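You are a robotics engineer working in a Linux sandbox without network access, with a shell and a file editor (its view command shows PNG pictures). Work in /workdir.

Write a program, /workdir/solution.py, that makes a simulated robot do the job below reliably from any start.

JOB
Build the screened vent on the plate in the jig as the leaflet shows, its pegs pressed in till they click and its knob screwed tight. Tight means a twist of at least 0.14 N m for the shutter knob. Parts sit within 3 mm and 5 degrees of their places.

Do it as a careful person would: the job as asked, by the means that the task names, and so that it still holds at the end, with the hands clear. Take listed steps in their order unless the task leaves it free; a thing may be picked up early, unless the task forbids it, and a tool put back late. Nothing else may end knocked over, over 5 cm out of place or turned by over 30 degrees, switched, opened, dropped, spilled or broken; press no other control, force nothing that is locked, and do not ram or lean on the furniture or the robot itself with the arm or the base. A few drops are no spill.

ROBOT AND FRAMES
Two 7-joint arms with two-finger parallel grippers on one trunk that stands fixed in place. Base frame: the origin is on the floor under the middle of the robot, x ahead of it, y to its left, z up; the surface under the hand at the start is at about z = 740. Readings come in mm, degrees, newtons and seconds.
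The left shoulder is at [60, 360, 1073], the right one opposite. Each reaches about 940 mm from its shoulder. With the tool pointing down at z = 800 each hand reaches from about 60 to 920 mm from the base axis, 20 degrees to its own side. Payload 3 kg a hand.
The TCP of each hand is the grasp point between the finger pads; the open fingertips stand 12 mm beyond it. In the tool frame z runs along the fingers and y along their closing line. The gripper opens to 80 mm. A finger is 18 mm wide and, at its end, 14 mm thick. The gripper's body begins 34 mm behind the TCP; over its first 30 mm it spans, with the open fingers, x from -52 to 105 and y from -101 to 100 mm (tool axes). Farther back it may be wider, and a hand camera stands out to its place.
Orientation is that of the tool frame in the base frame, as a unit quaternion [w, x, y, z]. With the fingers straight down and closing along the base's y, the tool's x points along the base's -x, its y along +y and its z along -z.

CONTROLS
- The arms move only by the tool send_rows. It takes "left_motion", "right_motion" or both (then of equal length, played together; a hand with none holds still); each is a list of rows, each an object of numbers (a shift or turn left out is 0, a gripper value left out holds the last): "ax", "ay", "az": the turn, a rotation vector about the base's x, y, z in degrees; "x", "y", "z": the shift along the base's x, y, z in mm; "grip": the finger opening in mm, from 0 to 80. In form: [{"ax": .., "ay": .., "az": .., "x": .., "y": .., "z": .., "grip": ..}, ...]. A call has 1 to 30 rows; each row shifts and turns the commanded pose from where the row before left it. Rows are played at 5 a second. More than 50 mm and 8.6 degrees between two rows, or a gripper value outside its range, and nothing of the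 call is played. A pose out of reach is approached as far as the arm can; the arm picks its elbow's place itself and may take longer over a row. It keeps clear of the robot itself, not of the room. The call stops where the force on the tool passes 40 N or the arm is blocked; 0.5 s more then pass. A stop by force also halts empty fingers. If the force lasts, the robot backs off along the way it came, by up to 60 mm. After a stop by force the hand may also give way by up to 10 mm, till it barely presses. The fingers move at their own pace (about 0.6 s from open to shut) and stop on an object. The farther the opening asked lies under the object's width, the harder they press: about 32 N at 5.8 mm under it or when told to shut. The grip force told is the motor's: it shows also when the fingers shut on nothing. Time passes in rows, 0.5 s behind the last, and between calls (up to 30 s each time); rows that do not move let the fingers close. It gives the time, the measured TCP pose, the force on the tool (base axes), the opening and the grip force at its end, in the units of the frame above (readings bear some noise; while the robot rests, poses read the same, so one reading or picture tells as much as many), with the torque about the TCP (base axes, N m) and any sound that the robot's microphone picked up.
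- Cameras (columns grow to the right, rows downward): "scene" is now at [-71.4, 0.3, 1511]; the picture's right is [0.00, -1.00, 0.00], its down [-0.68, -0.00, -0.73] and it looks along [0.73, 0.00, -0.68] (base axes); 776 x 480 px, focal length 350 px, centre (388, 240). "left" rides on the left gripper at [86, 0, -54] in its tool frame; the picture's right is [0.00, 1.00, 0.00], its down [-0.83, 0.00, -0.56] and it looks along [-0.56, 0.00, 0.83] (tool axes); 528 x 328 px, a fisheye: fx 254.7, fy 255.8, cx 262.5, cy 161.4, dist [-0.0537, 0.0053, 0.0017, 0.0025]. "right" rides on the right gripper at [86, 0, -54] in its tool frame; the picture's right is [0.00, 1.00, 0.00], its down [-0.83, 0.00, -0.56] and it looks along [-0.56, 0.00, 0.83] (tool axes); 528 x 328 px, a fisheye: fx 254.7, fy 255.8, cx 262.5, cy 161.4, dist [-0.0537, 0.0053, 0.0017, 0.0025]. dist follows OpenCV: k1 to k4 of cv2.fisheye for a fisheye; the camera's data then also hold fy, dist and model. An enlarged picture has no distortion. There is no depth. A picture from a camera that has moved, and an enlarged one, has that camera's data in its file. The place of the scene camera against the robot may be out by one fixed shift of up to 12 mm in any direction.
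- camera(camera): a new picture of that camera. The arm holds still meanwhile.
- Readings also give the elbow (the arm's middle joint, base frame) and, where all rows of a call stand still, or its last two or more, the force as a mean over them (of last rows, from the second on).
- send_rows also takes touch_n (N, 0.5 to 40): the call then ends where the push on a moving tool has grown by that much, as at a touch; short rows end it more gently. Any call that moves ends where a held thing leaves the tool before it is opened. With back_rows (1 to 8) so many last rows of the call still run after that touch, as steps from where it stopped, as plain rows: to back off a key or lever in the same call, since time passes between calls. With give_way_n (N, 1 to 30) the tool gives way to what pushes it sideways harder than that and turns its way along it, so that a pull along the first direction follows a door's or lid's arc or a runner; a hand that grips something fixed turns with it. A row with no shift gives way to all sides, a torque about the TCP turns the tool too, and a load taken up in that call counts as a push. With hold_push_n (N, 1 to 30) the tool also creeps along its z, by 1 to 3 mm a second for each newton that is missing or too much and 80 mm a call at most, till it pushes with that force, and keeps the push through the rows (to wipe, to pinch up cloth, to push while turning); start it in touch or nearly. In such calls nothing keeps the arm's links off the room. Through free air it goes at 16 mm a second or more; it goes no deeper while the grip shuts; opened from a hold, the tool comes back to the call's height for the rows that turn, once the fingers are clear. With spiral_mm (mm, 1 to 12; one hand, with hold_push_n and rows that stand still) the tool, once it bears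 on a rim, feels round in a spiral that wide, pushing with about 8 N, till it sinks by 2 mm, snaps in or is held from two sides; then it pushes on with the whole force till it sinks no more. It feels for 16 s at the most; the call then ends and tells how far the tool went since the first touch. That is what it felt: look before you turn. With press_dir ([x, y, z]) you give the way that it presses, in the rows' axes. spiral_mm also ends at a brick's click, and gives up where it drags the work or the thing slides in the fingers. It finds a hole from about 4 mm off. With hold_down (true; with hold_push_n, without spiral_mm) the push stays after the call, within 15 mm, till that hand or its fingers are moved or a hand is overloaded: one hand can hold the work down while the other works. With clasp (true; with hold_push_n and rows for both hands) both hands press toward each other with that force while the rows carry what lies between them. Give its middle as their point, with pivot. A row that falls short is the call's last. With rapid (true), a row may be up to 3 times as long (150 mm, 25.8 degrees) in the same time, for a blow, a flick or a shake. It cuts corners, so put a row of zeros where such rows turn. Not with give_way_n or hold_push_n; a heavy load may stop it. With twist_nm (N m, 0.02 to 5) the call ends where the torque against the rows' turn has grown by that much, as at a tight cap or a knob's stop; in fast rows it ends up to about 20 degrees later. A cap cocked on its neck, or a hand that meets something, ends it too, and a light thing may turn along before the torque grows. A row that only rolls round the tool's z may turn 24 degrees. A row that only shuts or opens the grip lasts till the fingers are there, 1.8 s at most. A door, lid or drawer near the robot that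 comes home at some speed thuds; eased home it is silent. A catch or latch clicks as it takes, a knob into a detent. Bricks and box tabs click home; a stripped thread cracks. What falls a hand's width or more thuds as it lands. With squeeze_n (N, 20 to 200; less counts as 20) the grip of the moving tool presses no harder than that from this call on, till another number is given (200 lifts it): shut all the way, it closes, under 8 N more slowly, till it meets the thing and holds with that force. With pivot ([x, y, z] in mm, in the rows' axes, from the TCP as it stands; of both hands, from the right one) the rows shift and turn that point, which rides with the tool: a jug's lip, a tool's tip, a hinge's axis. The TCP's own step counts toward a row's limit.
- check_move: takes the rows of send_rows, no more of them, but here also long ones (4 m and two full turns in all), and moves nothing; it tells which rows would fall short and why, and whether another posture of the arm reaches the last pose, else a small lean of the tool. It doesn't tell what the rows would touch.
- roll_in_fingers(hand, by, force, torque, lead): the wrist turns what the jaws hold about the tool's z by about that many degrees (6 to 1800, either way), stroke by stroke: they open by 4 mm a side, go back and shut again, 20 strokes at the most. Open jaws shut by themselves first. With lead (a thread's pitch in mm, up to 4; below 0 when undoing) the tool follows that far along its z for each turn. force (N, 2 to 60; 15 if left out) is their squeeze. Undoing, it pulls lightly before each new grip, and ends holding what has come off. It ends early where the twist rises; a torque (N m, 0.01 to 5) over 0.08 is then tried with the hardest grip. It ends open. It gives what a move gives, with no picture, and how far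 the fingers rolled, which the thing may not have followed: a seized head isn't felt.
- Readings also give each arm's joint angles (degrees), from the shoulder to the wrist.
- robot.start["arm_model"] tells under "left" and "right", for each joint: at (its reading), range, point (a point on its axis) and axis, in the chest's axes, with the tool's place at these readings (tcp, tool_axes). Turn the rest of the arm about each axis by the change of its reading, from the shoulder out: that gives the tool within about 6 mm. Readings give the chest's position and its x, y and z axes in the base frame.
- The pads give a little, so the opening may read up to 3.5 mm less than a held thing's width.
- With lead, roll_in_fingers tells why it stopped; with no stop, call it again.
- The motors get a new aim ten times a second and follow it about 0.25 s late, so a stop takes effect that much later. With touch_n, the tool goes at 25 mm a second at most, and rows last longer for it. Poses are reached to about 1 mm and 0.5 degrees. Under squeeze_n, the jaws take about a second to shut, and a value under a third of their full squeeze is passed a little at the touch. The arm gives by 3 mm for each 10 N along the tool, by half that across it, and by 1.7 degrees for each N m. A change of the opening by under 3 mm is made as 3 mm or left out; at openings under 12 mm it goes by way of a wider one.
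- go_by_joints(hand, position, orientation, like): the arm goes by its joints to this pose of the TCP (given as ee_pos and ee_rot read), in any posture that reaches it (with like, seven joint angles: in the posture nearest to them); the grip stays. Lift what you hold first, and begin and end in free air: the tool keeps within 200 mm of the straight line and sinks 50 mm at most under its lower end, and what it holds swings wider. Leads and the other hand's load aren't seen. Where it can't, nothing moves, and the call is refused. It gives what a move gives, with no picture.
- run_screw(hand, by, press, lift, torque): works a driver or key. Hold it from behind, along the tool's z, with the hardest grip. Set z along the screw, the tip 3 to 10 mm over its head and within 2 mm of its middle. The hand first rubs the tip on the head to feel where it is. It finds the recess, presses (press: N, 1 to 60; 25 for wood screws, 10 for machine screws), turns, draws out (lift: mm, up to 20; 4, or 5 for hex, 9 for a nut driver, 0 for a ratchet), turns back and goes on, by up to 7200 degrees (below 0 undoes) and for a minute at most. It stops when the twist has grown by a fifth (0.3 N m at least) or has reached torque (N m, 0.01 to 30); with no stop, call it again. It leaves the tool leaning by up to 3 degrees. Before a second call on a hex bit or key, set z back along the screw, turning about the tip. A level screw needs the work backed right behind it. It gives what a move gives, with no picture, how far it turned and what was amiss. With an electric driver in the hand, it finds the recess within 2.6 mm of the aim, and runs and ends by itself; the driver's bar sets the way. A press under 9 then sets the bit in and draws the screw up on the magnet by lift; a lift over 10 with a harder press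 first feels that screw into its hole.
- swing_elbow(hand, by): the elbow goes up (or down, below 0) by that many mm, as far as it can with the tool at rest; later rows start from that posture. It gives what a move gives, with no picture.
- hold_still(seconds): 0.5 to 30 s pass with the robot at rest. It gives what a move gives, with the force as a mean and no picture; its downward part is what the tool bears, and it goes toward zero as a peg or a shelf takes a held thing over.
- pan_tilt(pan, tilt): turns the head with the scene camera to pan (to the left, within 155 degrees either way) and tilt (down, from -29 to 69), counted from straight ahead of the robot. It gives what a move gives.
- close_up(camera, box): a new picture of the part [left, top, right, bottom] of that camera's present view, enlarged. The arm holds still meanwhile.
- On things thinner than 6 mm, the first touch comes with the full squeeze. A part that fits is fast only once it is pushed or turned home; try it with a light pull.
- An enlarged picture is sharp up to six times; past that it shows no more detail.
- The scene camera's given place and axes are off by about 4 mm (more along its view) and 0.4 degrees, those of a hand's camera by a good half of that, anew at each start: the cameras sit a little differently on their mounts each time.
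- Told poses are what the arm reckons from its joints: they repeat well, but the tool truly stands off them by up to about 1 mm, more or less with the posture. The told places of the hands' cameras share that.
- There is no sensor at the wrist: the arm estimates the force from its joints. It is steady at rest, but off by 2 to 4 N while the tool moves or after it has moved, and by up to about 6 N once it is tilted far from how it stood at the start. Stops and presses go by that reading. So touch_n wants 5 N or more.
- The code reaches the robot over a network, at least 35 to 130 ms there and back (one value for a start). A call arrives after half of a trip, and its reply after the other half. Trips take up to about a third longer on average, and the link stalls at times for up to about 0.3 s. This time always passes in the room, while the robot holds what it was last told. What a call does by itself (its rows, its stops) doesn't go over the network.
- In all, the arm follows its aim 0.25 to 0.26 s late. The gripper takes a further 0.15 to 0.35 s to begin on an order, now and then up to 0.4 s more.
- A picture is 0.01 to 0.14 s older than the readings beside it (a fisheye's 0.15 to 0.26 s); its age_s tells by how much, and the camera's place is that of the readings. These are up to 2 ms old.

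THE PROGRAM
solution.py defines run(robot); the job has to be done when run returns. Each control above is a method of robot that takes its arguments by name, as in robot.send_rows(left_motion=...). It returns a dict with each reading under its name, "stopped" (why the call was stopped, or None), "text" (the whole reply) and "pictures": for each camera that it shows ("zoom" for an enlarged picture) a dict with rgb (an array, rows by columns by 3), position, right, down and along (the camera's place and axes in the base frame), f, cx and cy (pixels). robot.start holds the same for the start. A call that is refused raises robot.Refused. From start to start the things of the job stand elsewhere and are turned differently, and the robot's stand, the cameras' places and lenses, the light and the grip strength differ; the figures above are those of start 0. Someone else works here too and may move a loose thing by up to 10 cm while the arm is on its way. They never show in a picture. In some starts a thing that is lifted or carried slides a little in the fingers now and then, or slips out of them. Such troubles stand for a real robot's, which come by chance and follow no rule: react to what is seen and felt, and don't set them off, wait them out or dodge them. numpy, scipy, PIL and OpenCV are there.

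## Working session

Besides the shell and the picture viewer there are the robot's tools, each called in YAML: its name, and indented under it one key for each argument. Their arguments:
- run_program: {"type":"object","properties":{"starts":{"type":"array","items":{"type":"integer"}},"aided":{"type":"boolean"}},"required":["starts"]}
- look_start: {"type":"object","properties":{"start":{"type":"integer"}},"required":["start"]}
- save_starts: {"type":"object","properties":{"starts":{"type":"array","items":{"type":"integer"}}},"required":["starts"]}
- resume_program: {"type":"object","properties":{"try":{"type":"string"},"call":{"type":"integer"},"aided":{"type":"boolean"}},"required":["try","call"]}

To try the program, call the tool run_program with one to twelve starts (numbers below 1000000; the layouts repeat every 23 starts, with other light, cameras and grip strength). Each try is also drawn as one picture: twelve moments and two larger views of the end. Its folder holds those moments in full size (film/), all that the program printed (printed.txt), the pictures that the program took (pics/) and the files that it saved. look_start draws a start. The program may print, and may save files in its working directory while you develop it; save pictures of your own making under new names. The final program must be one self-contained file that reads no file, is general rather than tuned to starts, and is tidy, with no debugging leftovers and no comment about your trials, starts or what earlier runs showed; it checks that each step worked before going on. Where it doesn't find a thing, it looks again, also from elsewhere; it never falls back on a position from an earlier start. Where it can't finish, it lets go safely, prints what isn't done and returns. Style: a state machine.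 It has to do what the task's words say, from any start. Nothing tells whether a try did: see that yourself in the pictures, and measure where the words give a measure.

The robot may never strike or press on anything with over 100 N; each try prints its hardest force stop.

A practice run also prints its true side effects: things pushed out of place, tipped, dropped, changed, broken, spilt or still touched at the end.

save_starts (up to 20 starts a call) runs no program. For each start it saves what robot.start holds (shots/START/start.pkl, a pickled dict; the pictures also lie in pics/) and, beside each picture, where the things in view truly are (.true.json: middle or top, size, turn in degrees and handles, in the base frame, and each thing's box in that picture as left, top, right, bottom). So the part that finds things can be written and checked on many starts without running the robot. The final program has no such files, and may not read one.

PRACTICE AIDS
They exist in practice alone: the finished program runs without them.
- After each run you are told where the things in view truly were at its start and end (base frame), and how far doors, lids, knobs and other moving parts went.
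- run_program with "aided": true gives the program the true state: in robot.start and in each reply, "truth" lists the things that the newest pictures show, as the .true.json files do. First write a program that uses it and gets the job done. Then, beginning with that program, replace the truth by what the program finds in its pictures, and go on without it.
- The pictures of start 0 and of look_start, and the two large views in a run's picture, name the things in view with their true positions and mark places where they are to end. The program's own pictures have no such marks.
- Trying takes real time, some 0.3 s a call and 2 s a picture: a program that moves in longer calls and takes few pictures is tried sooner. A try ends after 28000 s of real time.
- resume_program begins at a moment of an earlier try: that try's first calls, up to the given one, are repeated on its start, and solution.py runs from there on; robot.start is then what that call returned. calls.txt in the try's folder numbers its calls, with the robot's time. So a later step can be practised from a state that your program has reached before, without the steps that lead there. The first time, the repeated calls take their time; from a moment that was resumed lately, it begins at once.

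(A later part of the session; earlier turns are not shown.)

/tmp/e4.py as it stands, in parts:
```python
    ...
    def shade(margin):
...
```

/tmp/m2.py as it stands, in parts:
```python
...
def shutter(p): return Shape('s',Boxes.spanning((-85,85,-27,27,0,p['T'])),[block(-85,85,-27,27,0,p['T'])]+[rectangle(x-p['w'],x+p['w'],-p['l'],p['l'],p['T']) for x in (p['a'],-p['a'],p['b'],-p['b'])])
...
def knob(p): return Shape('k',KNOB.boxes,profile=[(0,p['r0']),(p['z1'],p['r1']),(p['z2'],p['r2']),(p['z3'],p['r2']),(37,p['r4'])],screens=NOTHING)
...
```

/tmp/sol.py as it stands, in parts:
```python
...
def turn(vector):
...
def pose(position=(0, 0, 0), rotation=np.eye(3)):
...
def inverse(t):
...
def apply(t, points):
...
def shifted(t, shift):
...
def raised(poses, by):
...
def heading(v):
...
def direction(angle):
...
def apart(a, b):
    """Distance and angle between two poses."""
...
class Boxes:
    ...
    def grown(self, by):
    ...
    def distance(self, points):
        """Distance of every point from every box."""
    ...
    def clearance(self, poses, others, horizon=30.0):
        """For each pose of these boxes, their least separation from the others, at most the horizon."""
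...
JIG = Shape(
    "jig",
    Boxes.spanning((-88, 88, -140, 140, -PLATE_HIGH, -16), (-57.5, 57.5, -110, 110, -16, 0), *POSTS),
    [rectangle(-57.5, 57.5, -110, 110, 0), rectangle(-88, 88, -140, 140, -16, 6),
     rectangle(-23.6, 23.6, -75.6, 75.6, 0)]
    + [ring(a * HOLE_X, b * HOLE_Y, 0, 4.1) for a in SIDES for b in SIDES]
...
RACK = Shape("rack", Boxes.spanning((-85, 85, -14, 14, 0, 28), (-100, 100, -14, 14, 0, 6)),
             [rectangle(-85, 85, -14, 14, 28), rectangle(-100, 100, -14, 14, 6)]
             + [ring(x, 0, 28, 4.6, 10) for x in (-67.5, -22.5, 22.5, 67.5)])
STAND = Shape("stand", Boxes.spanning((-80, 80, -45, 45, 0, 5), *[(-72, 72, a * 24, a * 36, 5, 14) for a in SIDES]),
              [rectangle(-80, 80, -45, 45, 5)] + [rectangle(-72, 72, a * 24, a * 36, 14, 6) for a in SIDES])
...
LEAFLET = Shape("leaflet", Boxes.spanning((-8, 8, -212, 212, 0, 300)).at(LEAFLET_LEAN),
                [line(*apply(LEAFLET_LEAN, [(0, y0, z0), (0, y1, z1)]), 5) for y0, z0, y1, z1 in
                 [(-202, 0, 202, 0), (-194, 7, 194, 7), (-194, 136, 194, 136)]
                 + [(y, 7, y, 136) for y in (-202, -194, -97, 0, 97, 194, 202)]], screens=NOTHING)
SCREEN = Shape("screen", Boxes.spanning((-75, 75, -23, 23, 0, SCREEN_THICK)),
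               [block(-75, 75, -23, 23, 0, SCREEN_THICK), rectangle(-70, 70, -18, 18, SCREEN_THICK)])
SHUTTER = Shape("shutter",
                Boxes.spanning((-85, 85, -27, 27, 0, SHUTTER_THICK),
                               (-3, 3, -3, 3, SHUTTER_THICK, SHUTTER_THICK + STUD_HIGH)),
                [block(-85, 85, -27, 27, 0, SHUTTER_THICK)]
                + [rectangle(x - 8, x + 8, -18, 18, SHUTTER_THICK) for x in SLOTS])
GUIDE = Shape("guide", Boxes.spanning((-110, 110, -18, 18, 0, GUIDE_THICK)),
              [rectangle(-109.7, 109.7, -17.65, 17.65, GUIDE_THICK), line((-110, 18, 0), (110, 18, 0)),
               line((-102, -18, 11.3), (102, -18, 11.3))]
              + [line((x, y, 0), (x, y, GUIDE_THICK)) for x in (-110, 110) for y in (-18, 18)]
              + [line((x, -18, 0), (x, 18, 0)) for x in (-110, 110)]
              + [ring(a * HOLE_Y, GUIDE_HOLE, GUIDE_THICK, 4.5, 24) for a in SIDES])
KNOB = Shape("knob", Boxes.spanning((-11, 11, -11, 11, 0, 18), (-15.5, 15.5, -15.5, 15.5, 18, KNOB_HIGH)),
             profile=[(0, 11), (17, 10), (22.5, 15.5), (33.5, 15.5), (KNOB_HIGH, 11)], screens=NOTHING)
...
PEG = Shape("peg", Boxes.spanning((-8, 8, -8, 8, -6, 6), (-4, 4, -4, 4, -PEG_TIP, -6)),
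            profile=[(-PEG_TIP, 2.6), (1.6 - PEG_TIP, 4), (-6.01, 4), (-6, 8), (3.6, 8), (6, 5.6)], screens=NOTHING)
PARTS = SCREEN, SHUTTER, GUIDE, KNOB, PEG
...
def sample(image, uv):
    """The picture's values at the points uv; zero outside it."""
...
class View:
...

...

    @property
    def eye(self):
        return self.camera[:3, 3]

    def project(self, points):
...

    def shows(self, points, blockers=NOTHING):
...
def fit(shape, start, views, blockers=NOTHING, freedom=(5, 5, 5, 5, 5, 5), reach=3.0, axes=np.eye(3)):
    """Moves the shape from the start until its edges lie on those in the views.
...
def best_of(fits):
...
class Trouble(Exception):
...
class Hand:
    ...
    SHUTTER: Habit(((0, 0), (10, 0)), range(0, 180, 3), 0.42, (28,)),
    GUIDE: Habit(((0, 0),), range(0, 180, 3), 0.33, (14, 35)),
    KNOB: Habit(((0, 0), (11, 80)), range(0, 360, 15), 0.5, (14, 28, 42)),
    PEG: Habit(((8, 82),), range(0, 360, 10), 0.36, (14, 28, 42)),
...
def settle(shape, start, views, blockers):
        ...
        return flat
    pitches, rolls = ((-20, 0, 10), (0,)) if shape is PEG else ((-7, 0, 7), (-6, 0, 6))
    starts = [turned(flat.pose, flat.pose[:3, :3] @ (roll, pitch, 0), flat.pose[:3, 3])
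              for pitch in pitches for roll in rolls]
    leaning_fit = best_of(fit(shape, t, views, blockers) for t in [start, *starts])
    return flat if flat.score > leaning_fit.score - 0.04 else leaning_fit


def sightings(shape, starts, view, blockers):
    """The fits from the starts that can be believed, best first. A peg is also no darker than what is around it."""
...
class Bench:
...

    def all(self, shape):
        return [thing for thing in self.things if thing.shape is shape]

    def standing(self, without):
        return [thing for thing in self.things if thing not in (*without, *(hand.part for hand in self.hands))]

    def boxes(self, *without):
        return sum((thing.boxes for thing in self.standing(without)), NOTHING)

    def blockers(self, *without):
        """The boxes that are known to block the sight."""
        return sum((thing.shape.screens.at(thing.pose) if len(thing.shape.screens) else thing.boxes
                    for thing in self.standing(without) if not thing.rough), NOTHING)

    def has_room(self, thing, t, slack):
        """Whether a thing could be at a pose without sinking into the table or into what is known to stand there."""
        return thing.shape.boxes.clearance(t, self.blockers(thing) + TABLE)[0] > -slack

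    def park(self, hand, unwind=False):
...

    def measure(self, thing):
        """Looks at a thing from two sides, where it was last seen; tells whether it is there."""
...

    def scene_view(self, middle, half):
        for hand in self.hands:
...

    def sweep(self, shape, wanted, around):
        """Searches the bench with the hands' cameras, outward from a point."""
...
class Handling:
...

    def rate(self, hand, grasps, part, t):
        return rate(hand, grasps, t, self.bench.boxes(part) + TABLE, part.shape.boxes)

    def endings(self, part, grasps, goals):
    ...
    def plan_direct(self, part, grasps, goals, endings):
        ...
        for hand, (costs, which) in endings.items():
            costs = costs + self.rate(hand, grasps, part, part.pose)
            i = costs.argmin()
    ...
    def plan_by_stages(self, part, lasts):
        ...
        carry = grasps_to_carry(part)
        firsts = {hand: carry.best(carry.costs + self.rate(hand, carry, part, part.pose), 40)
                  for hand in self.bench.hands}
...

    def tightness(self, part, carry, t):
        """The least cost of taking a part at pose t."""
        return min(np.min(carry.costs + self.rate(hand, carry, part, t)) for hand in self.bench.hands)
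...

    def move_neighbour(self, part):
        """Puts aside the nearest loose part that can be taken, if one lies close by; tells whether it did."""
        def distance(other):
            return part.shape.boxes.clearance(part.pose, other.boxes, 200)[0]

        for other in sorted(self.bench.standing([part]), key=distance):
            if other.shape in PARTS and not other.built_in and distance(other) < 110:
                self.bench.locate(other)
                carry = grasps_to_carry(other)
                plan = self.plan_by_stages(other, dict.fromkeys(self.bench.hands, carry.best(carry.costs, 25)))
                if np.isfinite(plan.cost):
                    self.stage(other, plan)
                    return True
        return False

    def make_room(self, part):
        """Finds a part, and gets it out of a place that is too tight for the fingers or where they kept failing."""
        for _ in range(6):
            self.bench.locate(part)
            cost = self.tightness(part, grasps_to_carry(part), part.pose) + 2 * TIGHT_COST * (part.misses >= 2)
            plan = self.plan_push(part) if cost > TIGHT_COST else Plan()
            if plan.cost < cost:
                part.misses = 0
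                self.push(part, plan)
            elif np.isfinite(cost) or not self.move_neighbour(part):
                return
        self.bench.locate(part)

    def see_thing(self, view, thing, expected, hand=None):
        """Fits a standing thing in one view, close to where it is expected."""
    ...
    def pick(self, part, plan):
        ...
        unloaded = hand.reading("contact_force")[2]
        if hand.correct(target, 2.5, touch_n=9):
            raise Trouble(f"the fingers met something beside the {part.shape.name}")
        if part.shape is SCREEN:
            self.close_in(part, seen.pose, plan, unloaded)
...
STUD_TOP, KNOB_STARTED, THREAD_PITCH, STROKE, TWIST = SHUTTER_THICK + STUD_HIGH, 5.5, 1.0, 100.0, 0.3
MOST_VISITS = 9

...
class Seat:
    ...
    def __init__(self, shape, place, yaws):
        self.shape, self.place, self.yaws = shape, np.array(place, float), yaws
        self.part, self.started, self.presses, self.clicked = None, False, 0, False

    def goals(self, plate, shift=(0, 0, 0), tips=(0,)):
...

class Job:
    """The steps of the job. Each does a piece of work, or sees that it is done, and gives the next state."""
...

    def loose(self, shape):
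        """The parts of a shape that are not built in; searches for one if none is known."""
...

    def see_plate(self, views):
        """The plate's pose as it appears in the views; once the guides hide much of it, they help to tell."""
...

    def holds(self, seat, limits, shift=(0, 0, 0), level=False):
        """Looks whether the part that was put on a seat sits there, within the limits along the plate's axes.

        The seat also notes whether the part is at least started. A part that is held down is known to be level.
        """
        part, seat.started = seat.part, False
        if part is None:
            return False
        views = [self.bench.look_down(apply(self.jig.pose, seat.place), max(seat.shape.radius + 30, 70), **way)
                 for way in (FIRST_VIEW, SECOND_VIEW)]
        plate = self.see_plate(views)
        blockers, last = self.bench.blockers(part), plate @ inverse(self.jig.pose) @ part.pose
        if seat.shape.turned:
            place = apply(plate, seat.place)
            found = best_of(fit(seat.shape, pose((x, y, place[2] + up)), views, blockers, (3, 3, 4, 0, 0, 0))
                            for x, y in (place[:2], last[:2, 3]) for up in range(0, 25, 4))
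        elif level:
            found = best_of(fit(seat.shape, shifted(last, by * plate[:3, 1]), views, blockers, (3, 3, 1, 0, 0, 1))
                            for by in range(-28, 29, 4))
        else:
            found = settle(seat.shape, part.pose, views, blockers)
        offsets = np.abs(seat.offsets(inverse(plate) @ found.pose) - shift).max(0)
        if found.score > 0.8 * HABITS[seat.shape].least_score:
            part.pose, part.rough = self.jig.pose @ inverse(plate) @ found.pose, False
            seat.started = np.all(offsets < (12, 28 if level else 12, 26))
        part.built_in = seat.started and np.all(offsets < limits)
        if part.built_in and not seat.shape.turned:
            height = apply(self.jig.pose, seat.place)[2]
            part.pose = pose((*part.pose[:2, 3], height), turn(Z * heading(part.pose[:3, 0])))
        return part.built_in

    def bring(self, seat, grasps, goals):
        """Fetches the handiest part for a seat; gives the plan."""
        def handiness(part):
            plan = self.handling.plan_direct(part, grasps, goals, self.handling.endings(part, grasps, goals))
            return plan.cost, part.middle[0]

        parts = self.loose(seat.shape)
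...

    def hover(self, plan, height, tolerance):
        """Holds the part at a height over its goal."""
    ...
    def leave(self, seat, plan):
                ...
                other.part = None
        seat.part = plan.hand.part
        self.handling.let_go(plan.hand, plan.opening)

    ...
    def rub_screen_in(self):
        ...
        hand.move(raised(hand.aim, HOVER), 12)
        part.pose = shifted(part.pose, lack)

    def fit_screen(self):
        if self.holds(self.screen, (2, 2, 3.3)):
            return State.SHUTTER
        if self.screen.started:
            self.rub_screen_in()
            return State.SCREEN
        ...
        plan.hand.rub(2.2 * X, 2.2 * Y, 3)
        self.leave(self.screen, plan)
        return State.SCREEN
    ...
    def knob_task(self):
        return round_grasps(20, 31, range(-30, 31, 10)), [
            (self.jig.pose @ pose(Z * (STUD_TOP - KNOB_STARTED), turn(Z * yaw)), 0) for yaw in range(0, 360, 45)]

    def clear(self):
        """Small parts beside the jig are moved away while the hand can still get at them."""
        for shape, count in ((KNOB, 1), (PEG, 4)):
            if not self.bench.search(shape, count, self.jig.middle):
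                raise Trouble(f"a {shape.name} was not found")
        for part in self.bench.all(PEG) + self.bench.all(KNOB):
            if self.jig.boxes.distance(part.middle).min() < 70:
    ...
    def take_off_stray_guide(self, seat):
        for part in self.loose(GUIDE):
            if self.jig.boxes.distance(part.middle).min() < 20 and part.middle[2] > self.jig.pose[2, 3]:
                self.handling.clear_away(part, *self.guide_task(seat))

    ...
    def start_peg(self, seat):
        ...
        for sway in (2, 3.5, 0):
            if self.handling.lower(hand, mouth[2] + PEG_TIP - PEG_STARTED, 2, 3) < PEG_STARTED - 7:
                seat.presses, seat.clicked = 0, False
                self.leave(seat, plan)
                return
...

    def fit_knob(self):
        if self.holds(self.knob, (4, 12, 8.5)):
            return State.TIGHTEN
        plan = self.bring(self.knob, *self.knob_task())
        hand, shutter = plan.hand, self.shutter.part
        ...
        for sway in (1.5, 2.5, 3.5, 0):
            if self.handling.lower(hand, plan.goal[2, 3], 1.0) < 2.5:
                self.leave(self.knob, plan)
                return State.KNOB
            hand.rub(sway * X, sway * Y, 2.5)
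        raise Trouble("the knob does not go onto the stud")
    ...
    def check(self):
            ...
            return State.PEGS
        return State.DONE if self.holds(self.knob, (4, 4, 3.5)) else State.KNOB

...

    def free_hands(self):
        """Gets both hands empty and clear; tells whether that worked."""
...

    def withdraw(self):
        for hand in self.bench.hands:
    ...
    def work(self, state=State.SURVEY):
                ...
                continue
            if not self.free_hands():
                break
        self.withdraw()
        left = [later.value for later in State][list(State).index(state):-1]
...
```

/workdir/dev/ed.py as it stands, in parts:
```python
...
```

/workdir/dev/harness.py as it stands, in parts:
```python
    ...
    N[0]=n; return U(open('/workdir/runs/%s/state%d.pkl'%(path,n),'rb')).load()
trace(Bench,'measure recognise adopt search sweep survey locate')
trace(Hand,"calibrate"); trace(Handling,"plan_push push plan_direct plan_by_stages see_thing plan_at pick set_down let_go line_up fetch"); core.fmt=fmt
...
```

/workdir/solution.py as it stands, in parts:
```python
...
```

```bash
cd /workdir && cat > /tmp/e6.py <<'EOF'
from ed import *
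# ---- bench
sub('e','GUIDE: Habit(((0, 0),), range(0, 180, 3), 0.33,','GUIDE: Habit(((0, 0),), range(0, 180, 3), 0.37,')
sub('e','range(0, 360, 15), 0.5, (14','range(0, 360, 15), 0.45, (14')
cut('e','''    pitches, rolls = ((-20''','''    leaning_fit =''','''    leans = ([(0, -20, 11), (0, 0, 0), (0, 11, 0), (0, 22, 0), (0, 33, 0)] if shape is PEG else
             itertools.product((-6, 0, 6), (-7, 0, 7), [0]))
    starts = [raised(flat.pose @ pose(rotation=turn((roll, pitch, 0))), lift) for roll, pitch, lift in leans]
''')
cut('e','def sightings(','    @property\n    def boxes','''def sightings(shape, starts, views, blockers, strictness):
    """The fits from the starts that can be believed, best first. A peg is also no darker than what is around it."""
    def pale(t):
        view, points = views[0], apply(t, np.outer([-31, -27, -23, -19, -15, -2, -1, 0, 1, 2], Z))
        shades = sample(view.shade.mean(2), view.project(points)[None])[0, view.shows(points, blockers)]
        return len(shades) > 3 and np.percentile(shades, 25) > 0.8 * np.percentile(view.shade.mean(2), 60)

    fits = [settle(shape, t, views, blockers) for t in starts]
    return sorted((found for found in fits if found.score > strictness * HABITS[shape].least_score
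                   and (shape is not PEG or pale(found.pose))), key=lambda found: -found.score)


class Thing:
    """A shape at a pose, which is rough until it has been seen from close by and does not count while it is missing.

    A part is started once it is on its seat, and built in once it sits right. Misses counts the grasps that failed.
    """

    def __init__(self, shape, t=None):
        self.shape, self.pose, self.rough, self.missing = shape, t, True, t is None
        self.started, self.built_in, self.misses, self.vain_searches = False, False, 0, 0

    @property
    def strictness(self):
        """A thing that stays missing may be one that shows poorly, so less is asked of its fit."""
        return 0.9 ** np.clip(self.vain_searches, 1, 3)

''')
cut('e','    def all(self, shape):','    def boxes(self, *without)','''    def all(self, shape):
        return [thing for thing in self.things if thing.shape is shape and not thing.missing]

    def standing(self, without):
        held = [hand.part for hand in self.hands]
        return [thing for thing in self.things if not thing.missing and thing not in (*without, *held)]

    def loose(self, near=None, within=0):
        """The parts that lie about; or those within a distance of a given part, nearest first."""
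        parts = [part for part in self.standing([near]) if part.shape in PARTS and not part.started]
        if near is None:
            return parts
        gaps = {part: near.shape.boxes.clearance(near.pose, part.boxes, within)[0] for part in parts}
        return sorted((part for part in parts if gaps[part] < within), key=gaps.get)

''')
sub('e','''        return thing.shape.boxes.clearance(t, self.blockers(thing) + TABLE)[0] > -slack
''','''        twins = [other.middle for other in self.all(thing.shape) if other is not thing and not other.rough]
        return (thing.shape.boxes.clearance(t, self.blockers(thing) + TABLE)[0] > -slack
                and all(np.linalg.norm(middle - Thing(thing.shape, t).middle) > 9 for middle in twins))
''')
cut('e','    def measure(self, thing):','    def scene_view','''    def measure(self, thing, guess=None):
        """Looks from two sides at a thing, where it was last seen or is guessed to be; tells whether it is there."""
        shape, blockers = thing.shape, self.blockers(thing)
        scope = (70, 70) if shape is STAND else (25, 25) if shape.turned else (35, 35)
        views, starts = [], [thing.pose if guess is None else guess]
        for way, strictness, slack in ((FIRST_VIEW, 1.0, 14), (SECOND_VIEW, 0.93, 6)):
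            views.append(self.look_down(Thing(shape, starts[0]).middle, shape.radius + 15, **way))
            starts += [t for _, t in spot(shape, views[-1], starts[0][:3, 3], scope, 2 - shape.turned, blockers, 4)]
            seen = [found for found in sightings(shape, starts, views, blockers, strictness * thing.strictness)
                    if self.has_room(thing, found.pose, slack)]
            log('   seen', len(views), fmt(seen[0]) if seen else None, truth(shape.name, (seen[0].pose if seen else starts[0])[:3, 3]))
            if not seen:
                return False
            starts = [found.pose for found in seen[:2]]
        thing.put(starts[0])
        thing.rough = thing.missing = False
        level = laid_flat(shape, thing.pose)
        if thing.pose[2, 3] - level[2, 3] < 2.8 and apart(level, thing.pose)[1] < 0.5:
            thing.put(fit(shape, level, views, blockers, (3, 3, 0, 0, 0, 2)).pose)
        return True

    def locate(self, thing):
        thing.started = False
        if not self.measure(thing):
            raise Trouble(f"the {thing.shape.name} is no longer where it was")

''')
cut('e','    def sweep(self',None,'''    def sweep(self, thing):
        """Searches the bench with the hands' cameras, outward from where the thing was last seen; gives its guesses."""
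        shape, around = thing.shape, WORK_MIDDLE if thing.pose is None else thing.middle
        nudge = 35 * direction(140 * thing.vain_searches) * (thing.vain_searches > 0)
        places = [nudge + (x, y, TABLE_HEIGHT + 10) for x in (430, 590, 750, 900) for y in range(-510, 511, 170)]
        for place in sorted(places, key=lambda place: np.linalg.norm(place - around)):
            view, blockers = self.look_down(place, 75 + shape.radius), self.blockers()
            starts = [t for _, t in spot(shape, view, place, (90, 90), 1.2 if shape.turned else 2.5, blockers, 5)]
            yield from (found.pose for found in sightings(shape, starts, [view], blockers, thing.strictness))

    def search(self, shape):
        """Looks for the things of a shape that are missing: first with the head, then with the hands."""
        wanted = [thing for thing in self.things if thing.shape is shape and thing.missing]
        if not wanted:
            return
        guesses = self.guesses(shape, self.tiles() if shape.turned else self.overview(), len(wanted) + 3)
        for guess in itertools.chain(guesses, self.sweep(wanted[0])):
            known = any(np.linalg.norm(other.middle - Thing(shape, guess).middle) < 14 for other in self.all(shape))
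            if not known and self.measure(wanted[0], guess):
                wanted.pop(0)
            if not wanted:
                return
        for thing in wanted:
            thing.vain_searches += 1

    def take_stock(self, doubtful):
        """Measures anew the parts that may have moved, and searches for all that are missing."""
        for part in doubtful:
            part.rough = True
        for part in doubtful:
            part.missing = not self.measure(part)
        for shape in PARTS:
            self.search(shape)

    def survey(self):
        """Finds the fixtures and the parts. The jig, seen from close by, tells how far the head's camera is out."""
        def guess(shape, middle=WORK_MIDDLE, half=WORK_HALF):
            poses = self.guesses(shape, [(view, middle, half)], 1)
            if not poses:
                raise Trouble(f"the {shape.name} was not found")
            self.things.append(Thing(shape, poses[0]))
            return self.things[-1]

        self.things, self.scene_shift = [], np.zeros(3)
        view = self.scene_view(WORK_MIDDLE, WORK_HALF)
        jig, rack, screen, _ = (guess(shape) for shape in (JIG, RACK, SCREEN, SHUTTER))
        stand, rough_place = guess(STAND, screen.middle, (110, 110)), jig.pose[:3, 3]
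        guess(LEAFLET, rough_place + 160 * X, (110, 220))
        if not (self.measure(jig) or any(self.measure(jig, t) for t in self.sweep(jig))):
            raise Trouble("the jig was not found")
        self.scene_shift = np.clip(jig.pose[:3, 3] - rough_place, -30, 30) * [1, 1, 0]
        for thing in self.things[1:]:
            thing.pose = shifted(thing.pose, self.scene_shift)
        self.measure(rack)
        self.take_stock(self.loose())
        self.measure(stand)
        self.things += [Thing(shape) for shape in (GUIDE, GUIDE, KNOB, PEG, PEG, PEG, PEG)]
        self.take_stock([])
''')
# ---- handling
sub('g','''    def rate(self, hand, grasps, part, t):
        return rate(hand, grasps, t, self.bench.boxes(part) + TABLE, part.shape.boxes)
''','''    def rate(self, hand, grasps, part, t=None):
        """Rates grasps of a part at a pose, or else where it lies, where each miss asks for more room."""
        t, margin = (part.pose, min(part.misses, 2)) if t is None else (t, 0)
        return rate(hand, grasps, t, self.bench.boxes(part).grown(margin) + TABLE, part.shape.boxes)
''')
sub('g','self.rate(hand, grasps, part, part.pose)','self.rate(hand, grasps, part)')
sub('g','self.rate(hand, carry, part, part.pose)','self.rate(hand, carry, part)')
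sub('g','''    def tightness(self, part, carry, t):
        """The least cost of taking a part at pose t."""''','''    def tightness(self, part, carry, t=None):
        """The least cost of taking a part at a pose, or else where it lies."""''')
cut('g','    def move_neighbour','    def see_thing','''    def move_neighbour(self, part):
        """Puts aside the nearest loose part that can be taken, if one lies close by; tells whether it did."""
        for other in self.bench.loose(part, 110):
            self.bench.locate(other)
            carry = grasps_to_carry(other)
            plan = self.plan_by_stages(other, dict.fromkeys(self.bench.hands, carry.best(carry.costs, 25)))
            if np.isfinite(plan.cost):
                self.stage(other, plan)
                return True
        return False

    def make_room(self, part):
        """Finds a part, and gets it out of a place that is too tight for the fingers or where they kept failing."""
        self.bench.locate(part)
        for _ in range(6):
            cost = self.tightness(part, grasps_to_carry(part)) + 2 * TIGHT_COST * (part.misses >= 2)
            plan = self.plan_push(part) if cost > TIGHT_COST else Plan()
            log('   tight', round(cost, 1))
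            if plan.cost < cost:
                neighbours, part.misses = self.bench.loose(part, 40), 0
                self.push(part, plan)
                self.bench.take_stock(neighbours)
            elif np.isfinite(cost) or not self.move_neighbour(part):
                return
            self.bench.locate(part)

''')
sub('g','''        if hand.correct(target, 2.5, touch_n=9):
            raise Trouble(f"the fingers met something beside the {part.shape.name}")
        if part.shape is SCREEN:''','''        if hand.correct(target, 2.5, touch_n=9) and apart(hand.tool, target)[0] > 2.5:
            raise Trouble(f"the fingers met something beside the {part.shape.name}")
        if part.shape is SCREEN:''')
# ---- job
sub('h','MOST_VISITS = 9','MOST_VISITS = 12')
sub('h','''        self.part, self.started, self.presses, self.clicked = None, False, 0, False
''','''        self.part, self.presses, self.clicked = None, 0, False

    @property
    def started(self):
        return bool(self.part and self.part.started)
''')
cut('h','    def loose(self, shape):','    def see_plate','')
cut('h','    def holds(self','    def hover(','''    def holds(self, seat, limits, shift=(0, 0, 0), level=False):
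        """Looks whether the part that was put on a seat sits there, within the limits along the plate's axes.

        It also notes whether the part is at least started. A part that is held down is known to be level.
        """
        part = seat.part
        if part is None:
            return False
        views = [self.bench.look_down(apply(self.jig.pose, seat.place), max(seat.shape.radius + 30, 70), **way)
                 for way in (FIRST_VIEW, SECOND_VIEW)]
        plate = self.see_plate(views)
        last = plate @ inverse(self.jig.pose) @ part.pose
        found = seated_fit(seat.shape, apply(plate, seat.place), last, views, self.bench.blockers(part), level)
        offsets = np.abs(seat.offsets(inverse(plate) @ found.pose) - shift).max(0)
        log('holds', fmt(found), offsets.round(1), 'plate', (plate - self.jig.pose)[:3, 3].round(1), truth(seat.shape.name, found.pose[:3, 3]))
        part.started = (found.score > 0.8 * HABITS[seat.shape].least_score
                        and np.all(offsets < (12, 28 if level else 12, 26)))
        part.built_in = part.started and np.all(offsets < limits)
        if part.started:
            part.pose, part.rough, part.missing = self.jig.pose @ inverse(plate) @ found.pose, False, False
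        if part.built_in and not seat.shape.turned:
            height = apply(self.jig.pose, seat.place)[2]
            part.pose = pose((*part.pose[:2, 3], height), turn(Z * heading(part.pose[:3, 0])))
        return part.built_in

    def bring(self, seat, grasps, goals):
        """Fetches the handiest part for a seat; gives the plan."""
        def handiness(part):
            plan = self.handling.plan_direct(part, grasps, goals, self.handling.endings(part, grasps, goals))
            return plan.cost, part.middle[0]

        parts = [part for part in self.bench.all(seat.shape) if not part.built_in]
        if not parts:
            raise Trouble(f"a {seat.shape.name} is missing")
        return self.handling.fetch(min(parts, key=handiness) if len(parts) > 1 else parts[0], grasps, goals)

''')
sub('h','''class Job:''','''def seated_fit(shape, place, last, views, blockers, level):
    """Fits a part on its seat, from the seat's place and the part's last pose; like edges may lie close together."""
    if shape.turned:
        return best_of(fit(shape, pose((x, y, place[2] + up)), views, blockers, (3, 3, 4, 0, 0, 0))
                       for x, y in (place[:2], last[:2, 3]) for up in range(0, 25, 4))
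    if level:
        return best_of(fit(shape, last @ pose(X * by), views, blockers, (3, 3, 1, 0, 0, 1)) for by in range(-32, 33, 4))
    found = settle(shape, last, views, blockers)
    if shape is not SCREEN:
        return found
    rim = pose((*found.pose[:2, 3], place[2] + POCKET_DEEP / 2), turn(Z * heading(found.pose[:3, 0])))
    return best_of([found, *(fit(shape, rim @ pose((by, 0, up), turn(Y * pitch)), views, blockers, (3, 3, 2, 2, 2, 2), 2)
                             for by in np.arange(-10, 11, 2.5) for up, pitch in ((-2.7, 0), (0, -2), (0, 2), (2.7, 0)))])


class Job:''')
sub('h','''        seat.part = plan.hand.part
''','''        seat.part, seat.presses, seat.clicked = plan.hand.part, 0, False
        seat.part.started = True
''')
sub('h','''                seat.presses, seat.clicked = 0, False
                self.leave''','''                self.leave''')
sub('h','''2, 3) < PEG_STARTED - 7:''','''2, 3) < 5.5:''')
sub('h','''        part.pose = shifted(part.pose, lack)

    def fit_screen(self):
        if self.holds(self.screen, (2, 2, 3.3)):
''','''        part.pose = shifted(part.pose, lack)
        self.screen.presses += 1

    def fit_screen(self):
        """The screen's height shows poorly; the more often it has been rubbed in, the less is asked of that."""
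        if self.holds(self.screen, (1.6, 1.6, min(2.4 + self.screen.presses, 5.5))):
''')
sub('h','''        if self.screen.started:
            self.rub''','''        if self.screen.started and self.screen.presses < 6:
            self.rub''')
cut('h','''        for shape, count in ((KNOB, 1), (PEG, 4)):''','''        for part in self.bench.all(PEG) +''','''        self.bench.take_stock([])
''')
sub('h','''        for part in self.loose(GUIDE):
            if self.jig.boxes.distance(part.middle).min() < 20 and part.middle[2] > self.jig.pose[2, 3]:
''','''        for part in self.bench.all(GUIDE):
            on_jig = self.jig.boxes.distance(part.middle).min() < 20 and part.middle[2] > self.jig.pose[2, 3]
            if on_jig and not part.built_in:
''')
cut('h','    def fit_knob(self):','        plan = self.bring(self.knob','''    def knob_on_stud(self, height):
        """Looks how far the shutter has slid, and whether the knob is on its stud and at most that high."""
        if not self.holds(self.shutter, (3.5, 28, 4), level=True):
            raise Trouble("the shutter is not seen in its place")
        self.knob.place[:2] = apply(inverse(self.jig.pose), self.shutter.part.pose[:3, 3])[:2]
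        return self.holds(self.knob, (3.5, 3.5, height))

    def fit_knob(self):
        if self.knob_on_stud(KNOB_STARTED + 3):
            return State.TIGHTEN
''')
sub('h','''            if self.handling.lower(hand, plan.goal[2, 3], 1.0) < 2.5:
                self.leave(self.knob, plan)
                return State.KNOB
''','''            height = self.handling.lower(hand, plan.goal[2, 3], 1.0)
            if height < -4:
                break
            if height < 2.5:
                self.leave(self.knob, plan)
                return State.KNOB
''')
sub('h','''            (self.jig.pose @ pose(Z * (STUD_TOP - KNOB_STARTED), turn(Z * yaw)), 0) for yaw in range(0, 360, 45)]''','''            (self.jig.pose @ pose(self.knob.place + Z * KNOB_STARTED, turn(Z * yaw)), 0) for yaw in range(0, 360, 45)]''')
sub('h','''        return State.DONE if self.holds(self.knob, (4, 4, 3.5)) else State.KNOB''','''        return State.DONE if self.knob_on_stud(3.5) else State.KNOB''')
cut('h','    def free_hands','    def withdraw','''    def regain(self):
        """After trouble: gets both hands empty and clear and looks over the loose parts; tells whether that worked."""
        for _ in range(3):
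            with reported("getting clear"):
                for hand in self.bench.hands:
                    self.handling.recover(hand)
                if len(self.bench.all(JIG)) and not self.jig.rough:
                    self.bench.take_stock(self.bench.loose())
                return True
        return False

''')
sub('h','''            if not self.free_hands():
                break
''','''            if not self.regain():
                break
            state = State.KNOB if state is State.TIGHTEN else state
''')
EOF
PYTHONPATH=dev python /tmp/e6.py; sed -i "s/trace(Bench,'measure recognise adopt search sweep survey locate')/trace(Bench,'measure take_stock')/" dev/harness.py; sed -i 's/|measure |=  True/|measure [a-z]*<[^>]*>$|=  True|= True/' dev/lg; python dev/build.py /tmp/sol.py; grep -n "def fmt" -A3 dev/harness.py | head -5
```

```text
long 1576 121 return best_of([found, *(fit(shape, rim @ pose((by, 0, up), turn(Y * p
long 1577 121 for by in np.arange(-10, 11, 2.5) for up, pitch in ((-2.7, 0), (0, -2)
1955 lines
8:def fmt(a):
9-    if isinstance(a,np.ndarray):
10-        if a.shape==(4,4): return '<%.1f %.1f %.1f y%.1f z%s>'%(*a[:3,3],heading(a[:3,1])-90,np.round(a[:3,2],2).tolist())
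11-        return str(np.round(a,1).tolist()) if a.size<7 else 'arr'
```

```bash
cd /workdir && ls && wc -l src/*.py dev/*
```

```text
data
dev
pics
runs
shots
solution.py
src
start0
    180 src/a_geometry.py
    153 src/b_shapes.py
    169 src/c_vision.py
    248 src/d_arms.py
    319 src/e_bench.py
    118 src/f_grasps.py
    335 src/g_handling.py
    443 src/h_job.py
      0 dev/__pycache__
     24 dev/build.py
     26 dev/core.py
      7 dev/ed.py
    120 dev/harness.py
      3 dev/lg
     65 dev/lib.py
      7 dev/mont.py
      8 dev/pics.py
   1918 dev/sol_v1.py
      3 dev/st
      3 dev/stub
     23 dev/viz.py
   4172 totalwc: dev/__pycache__: Is a directory
```

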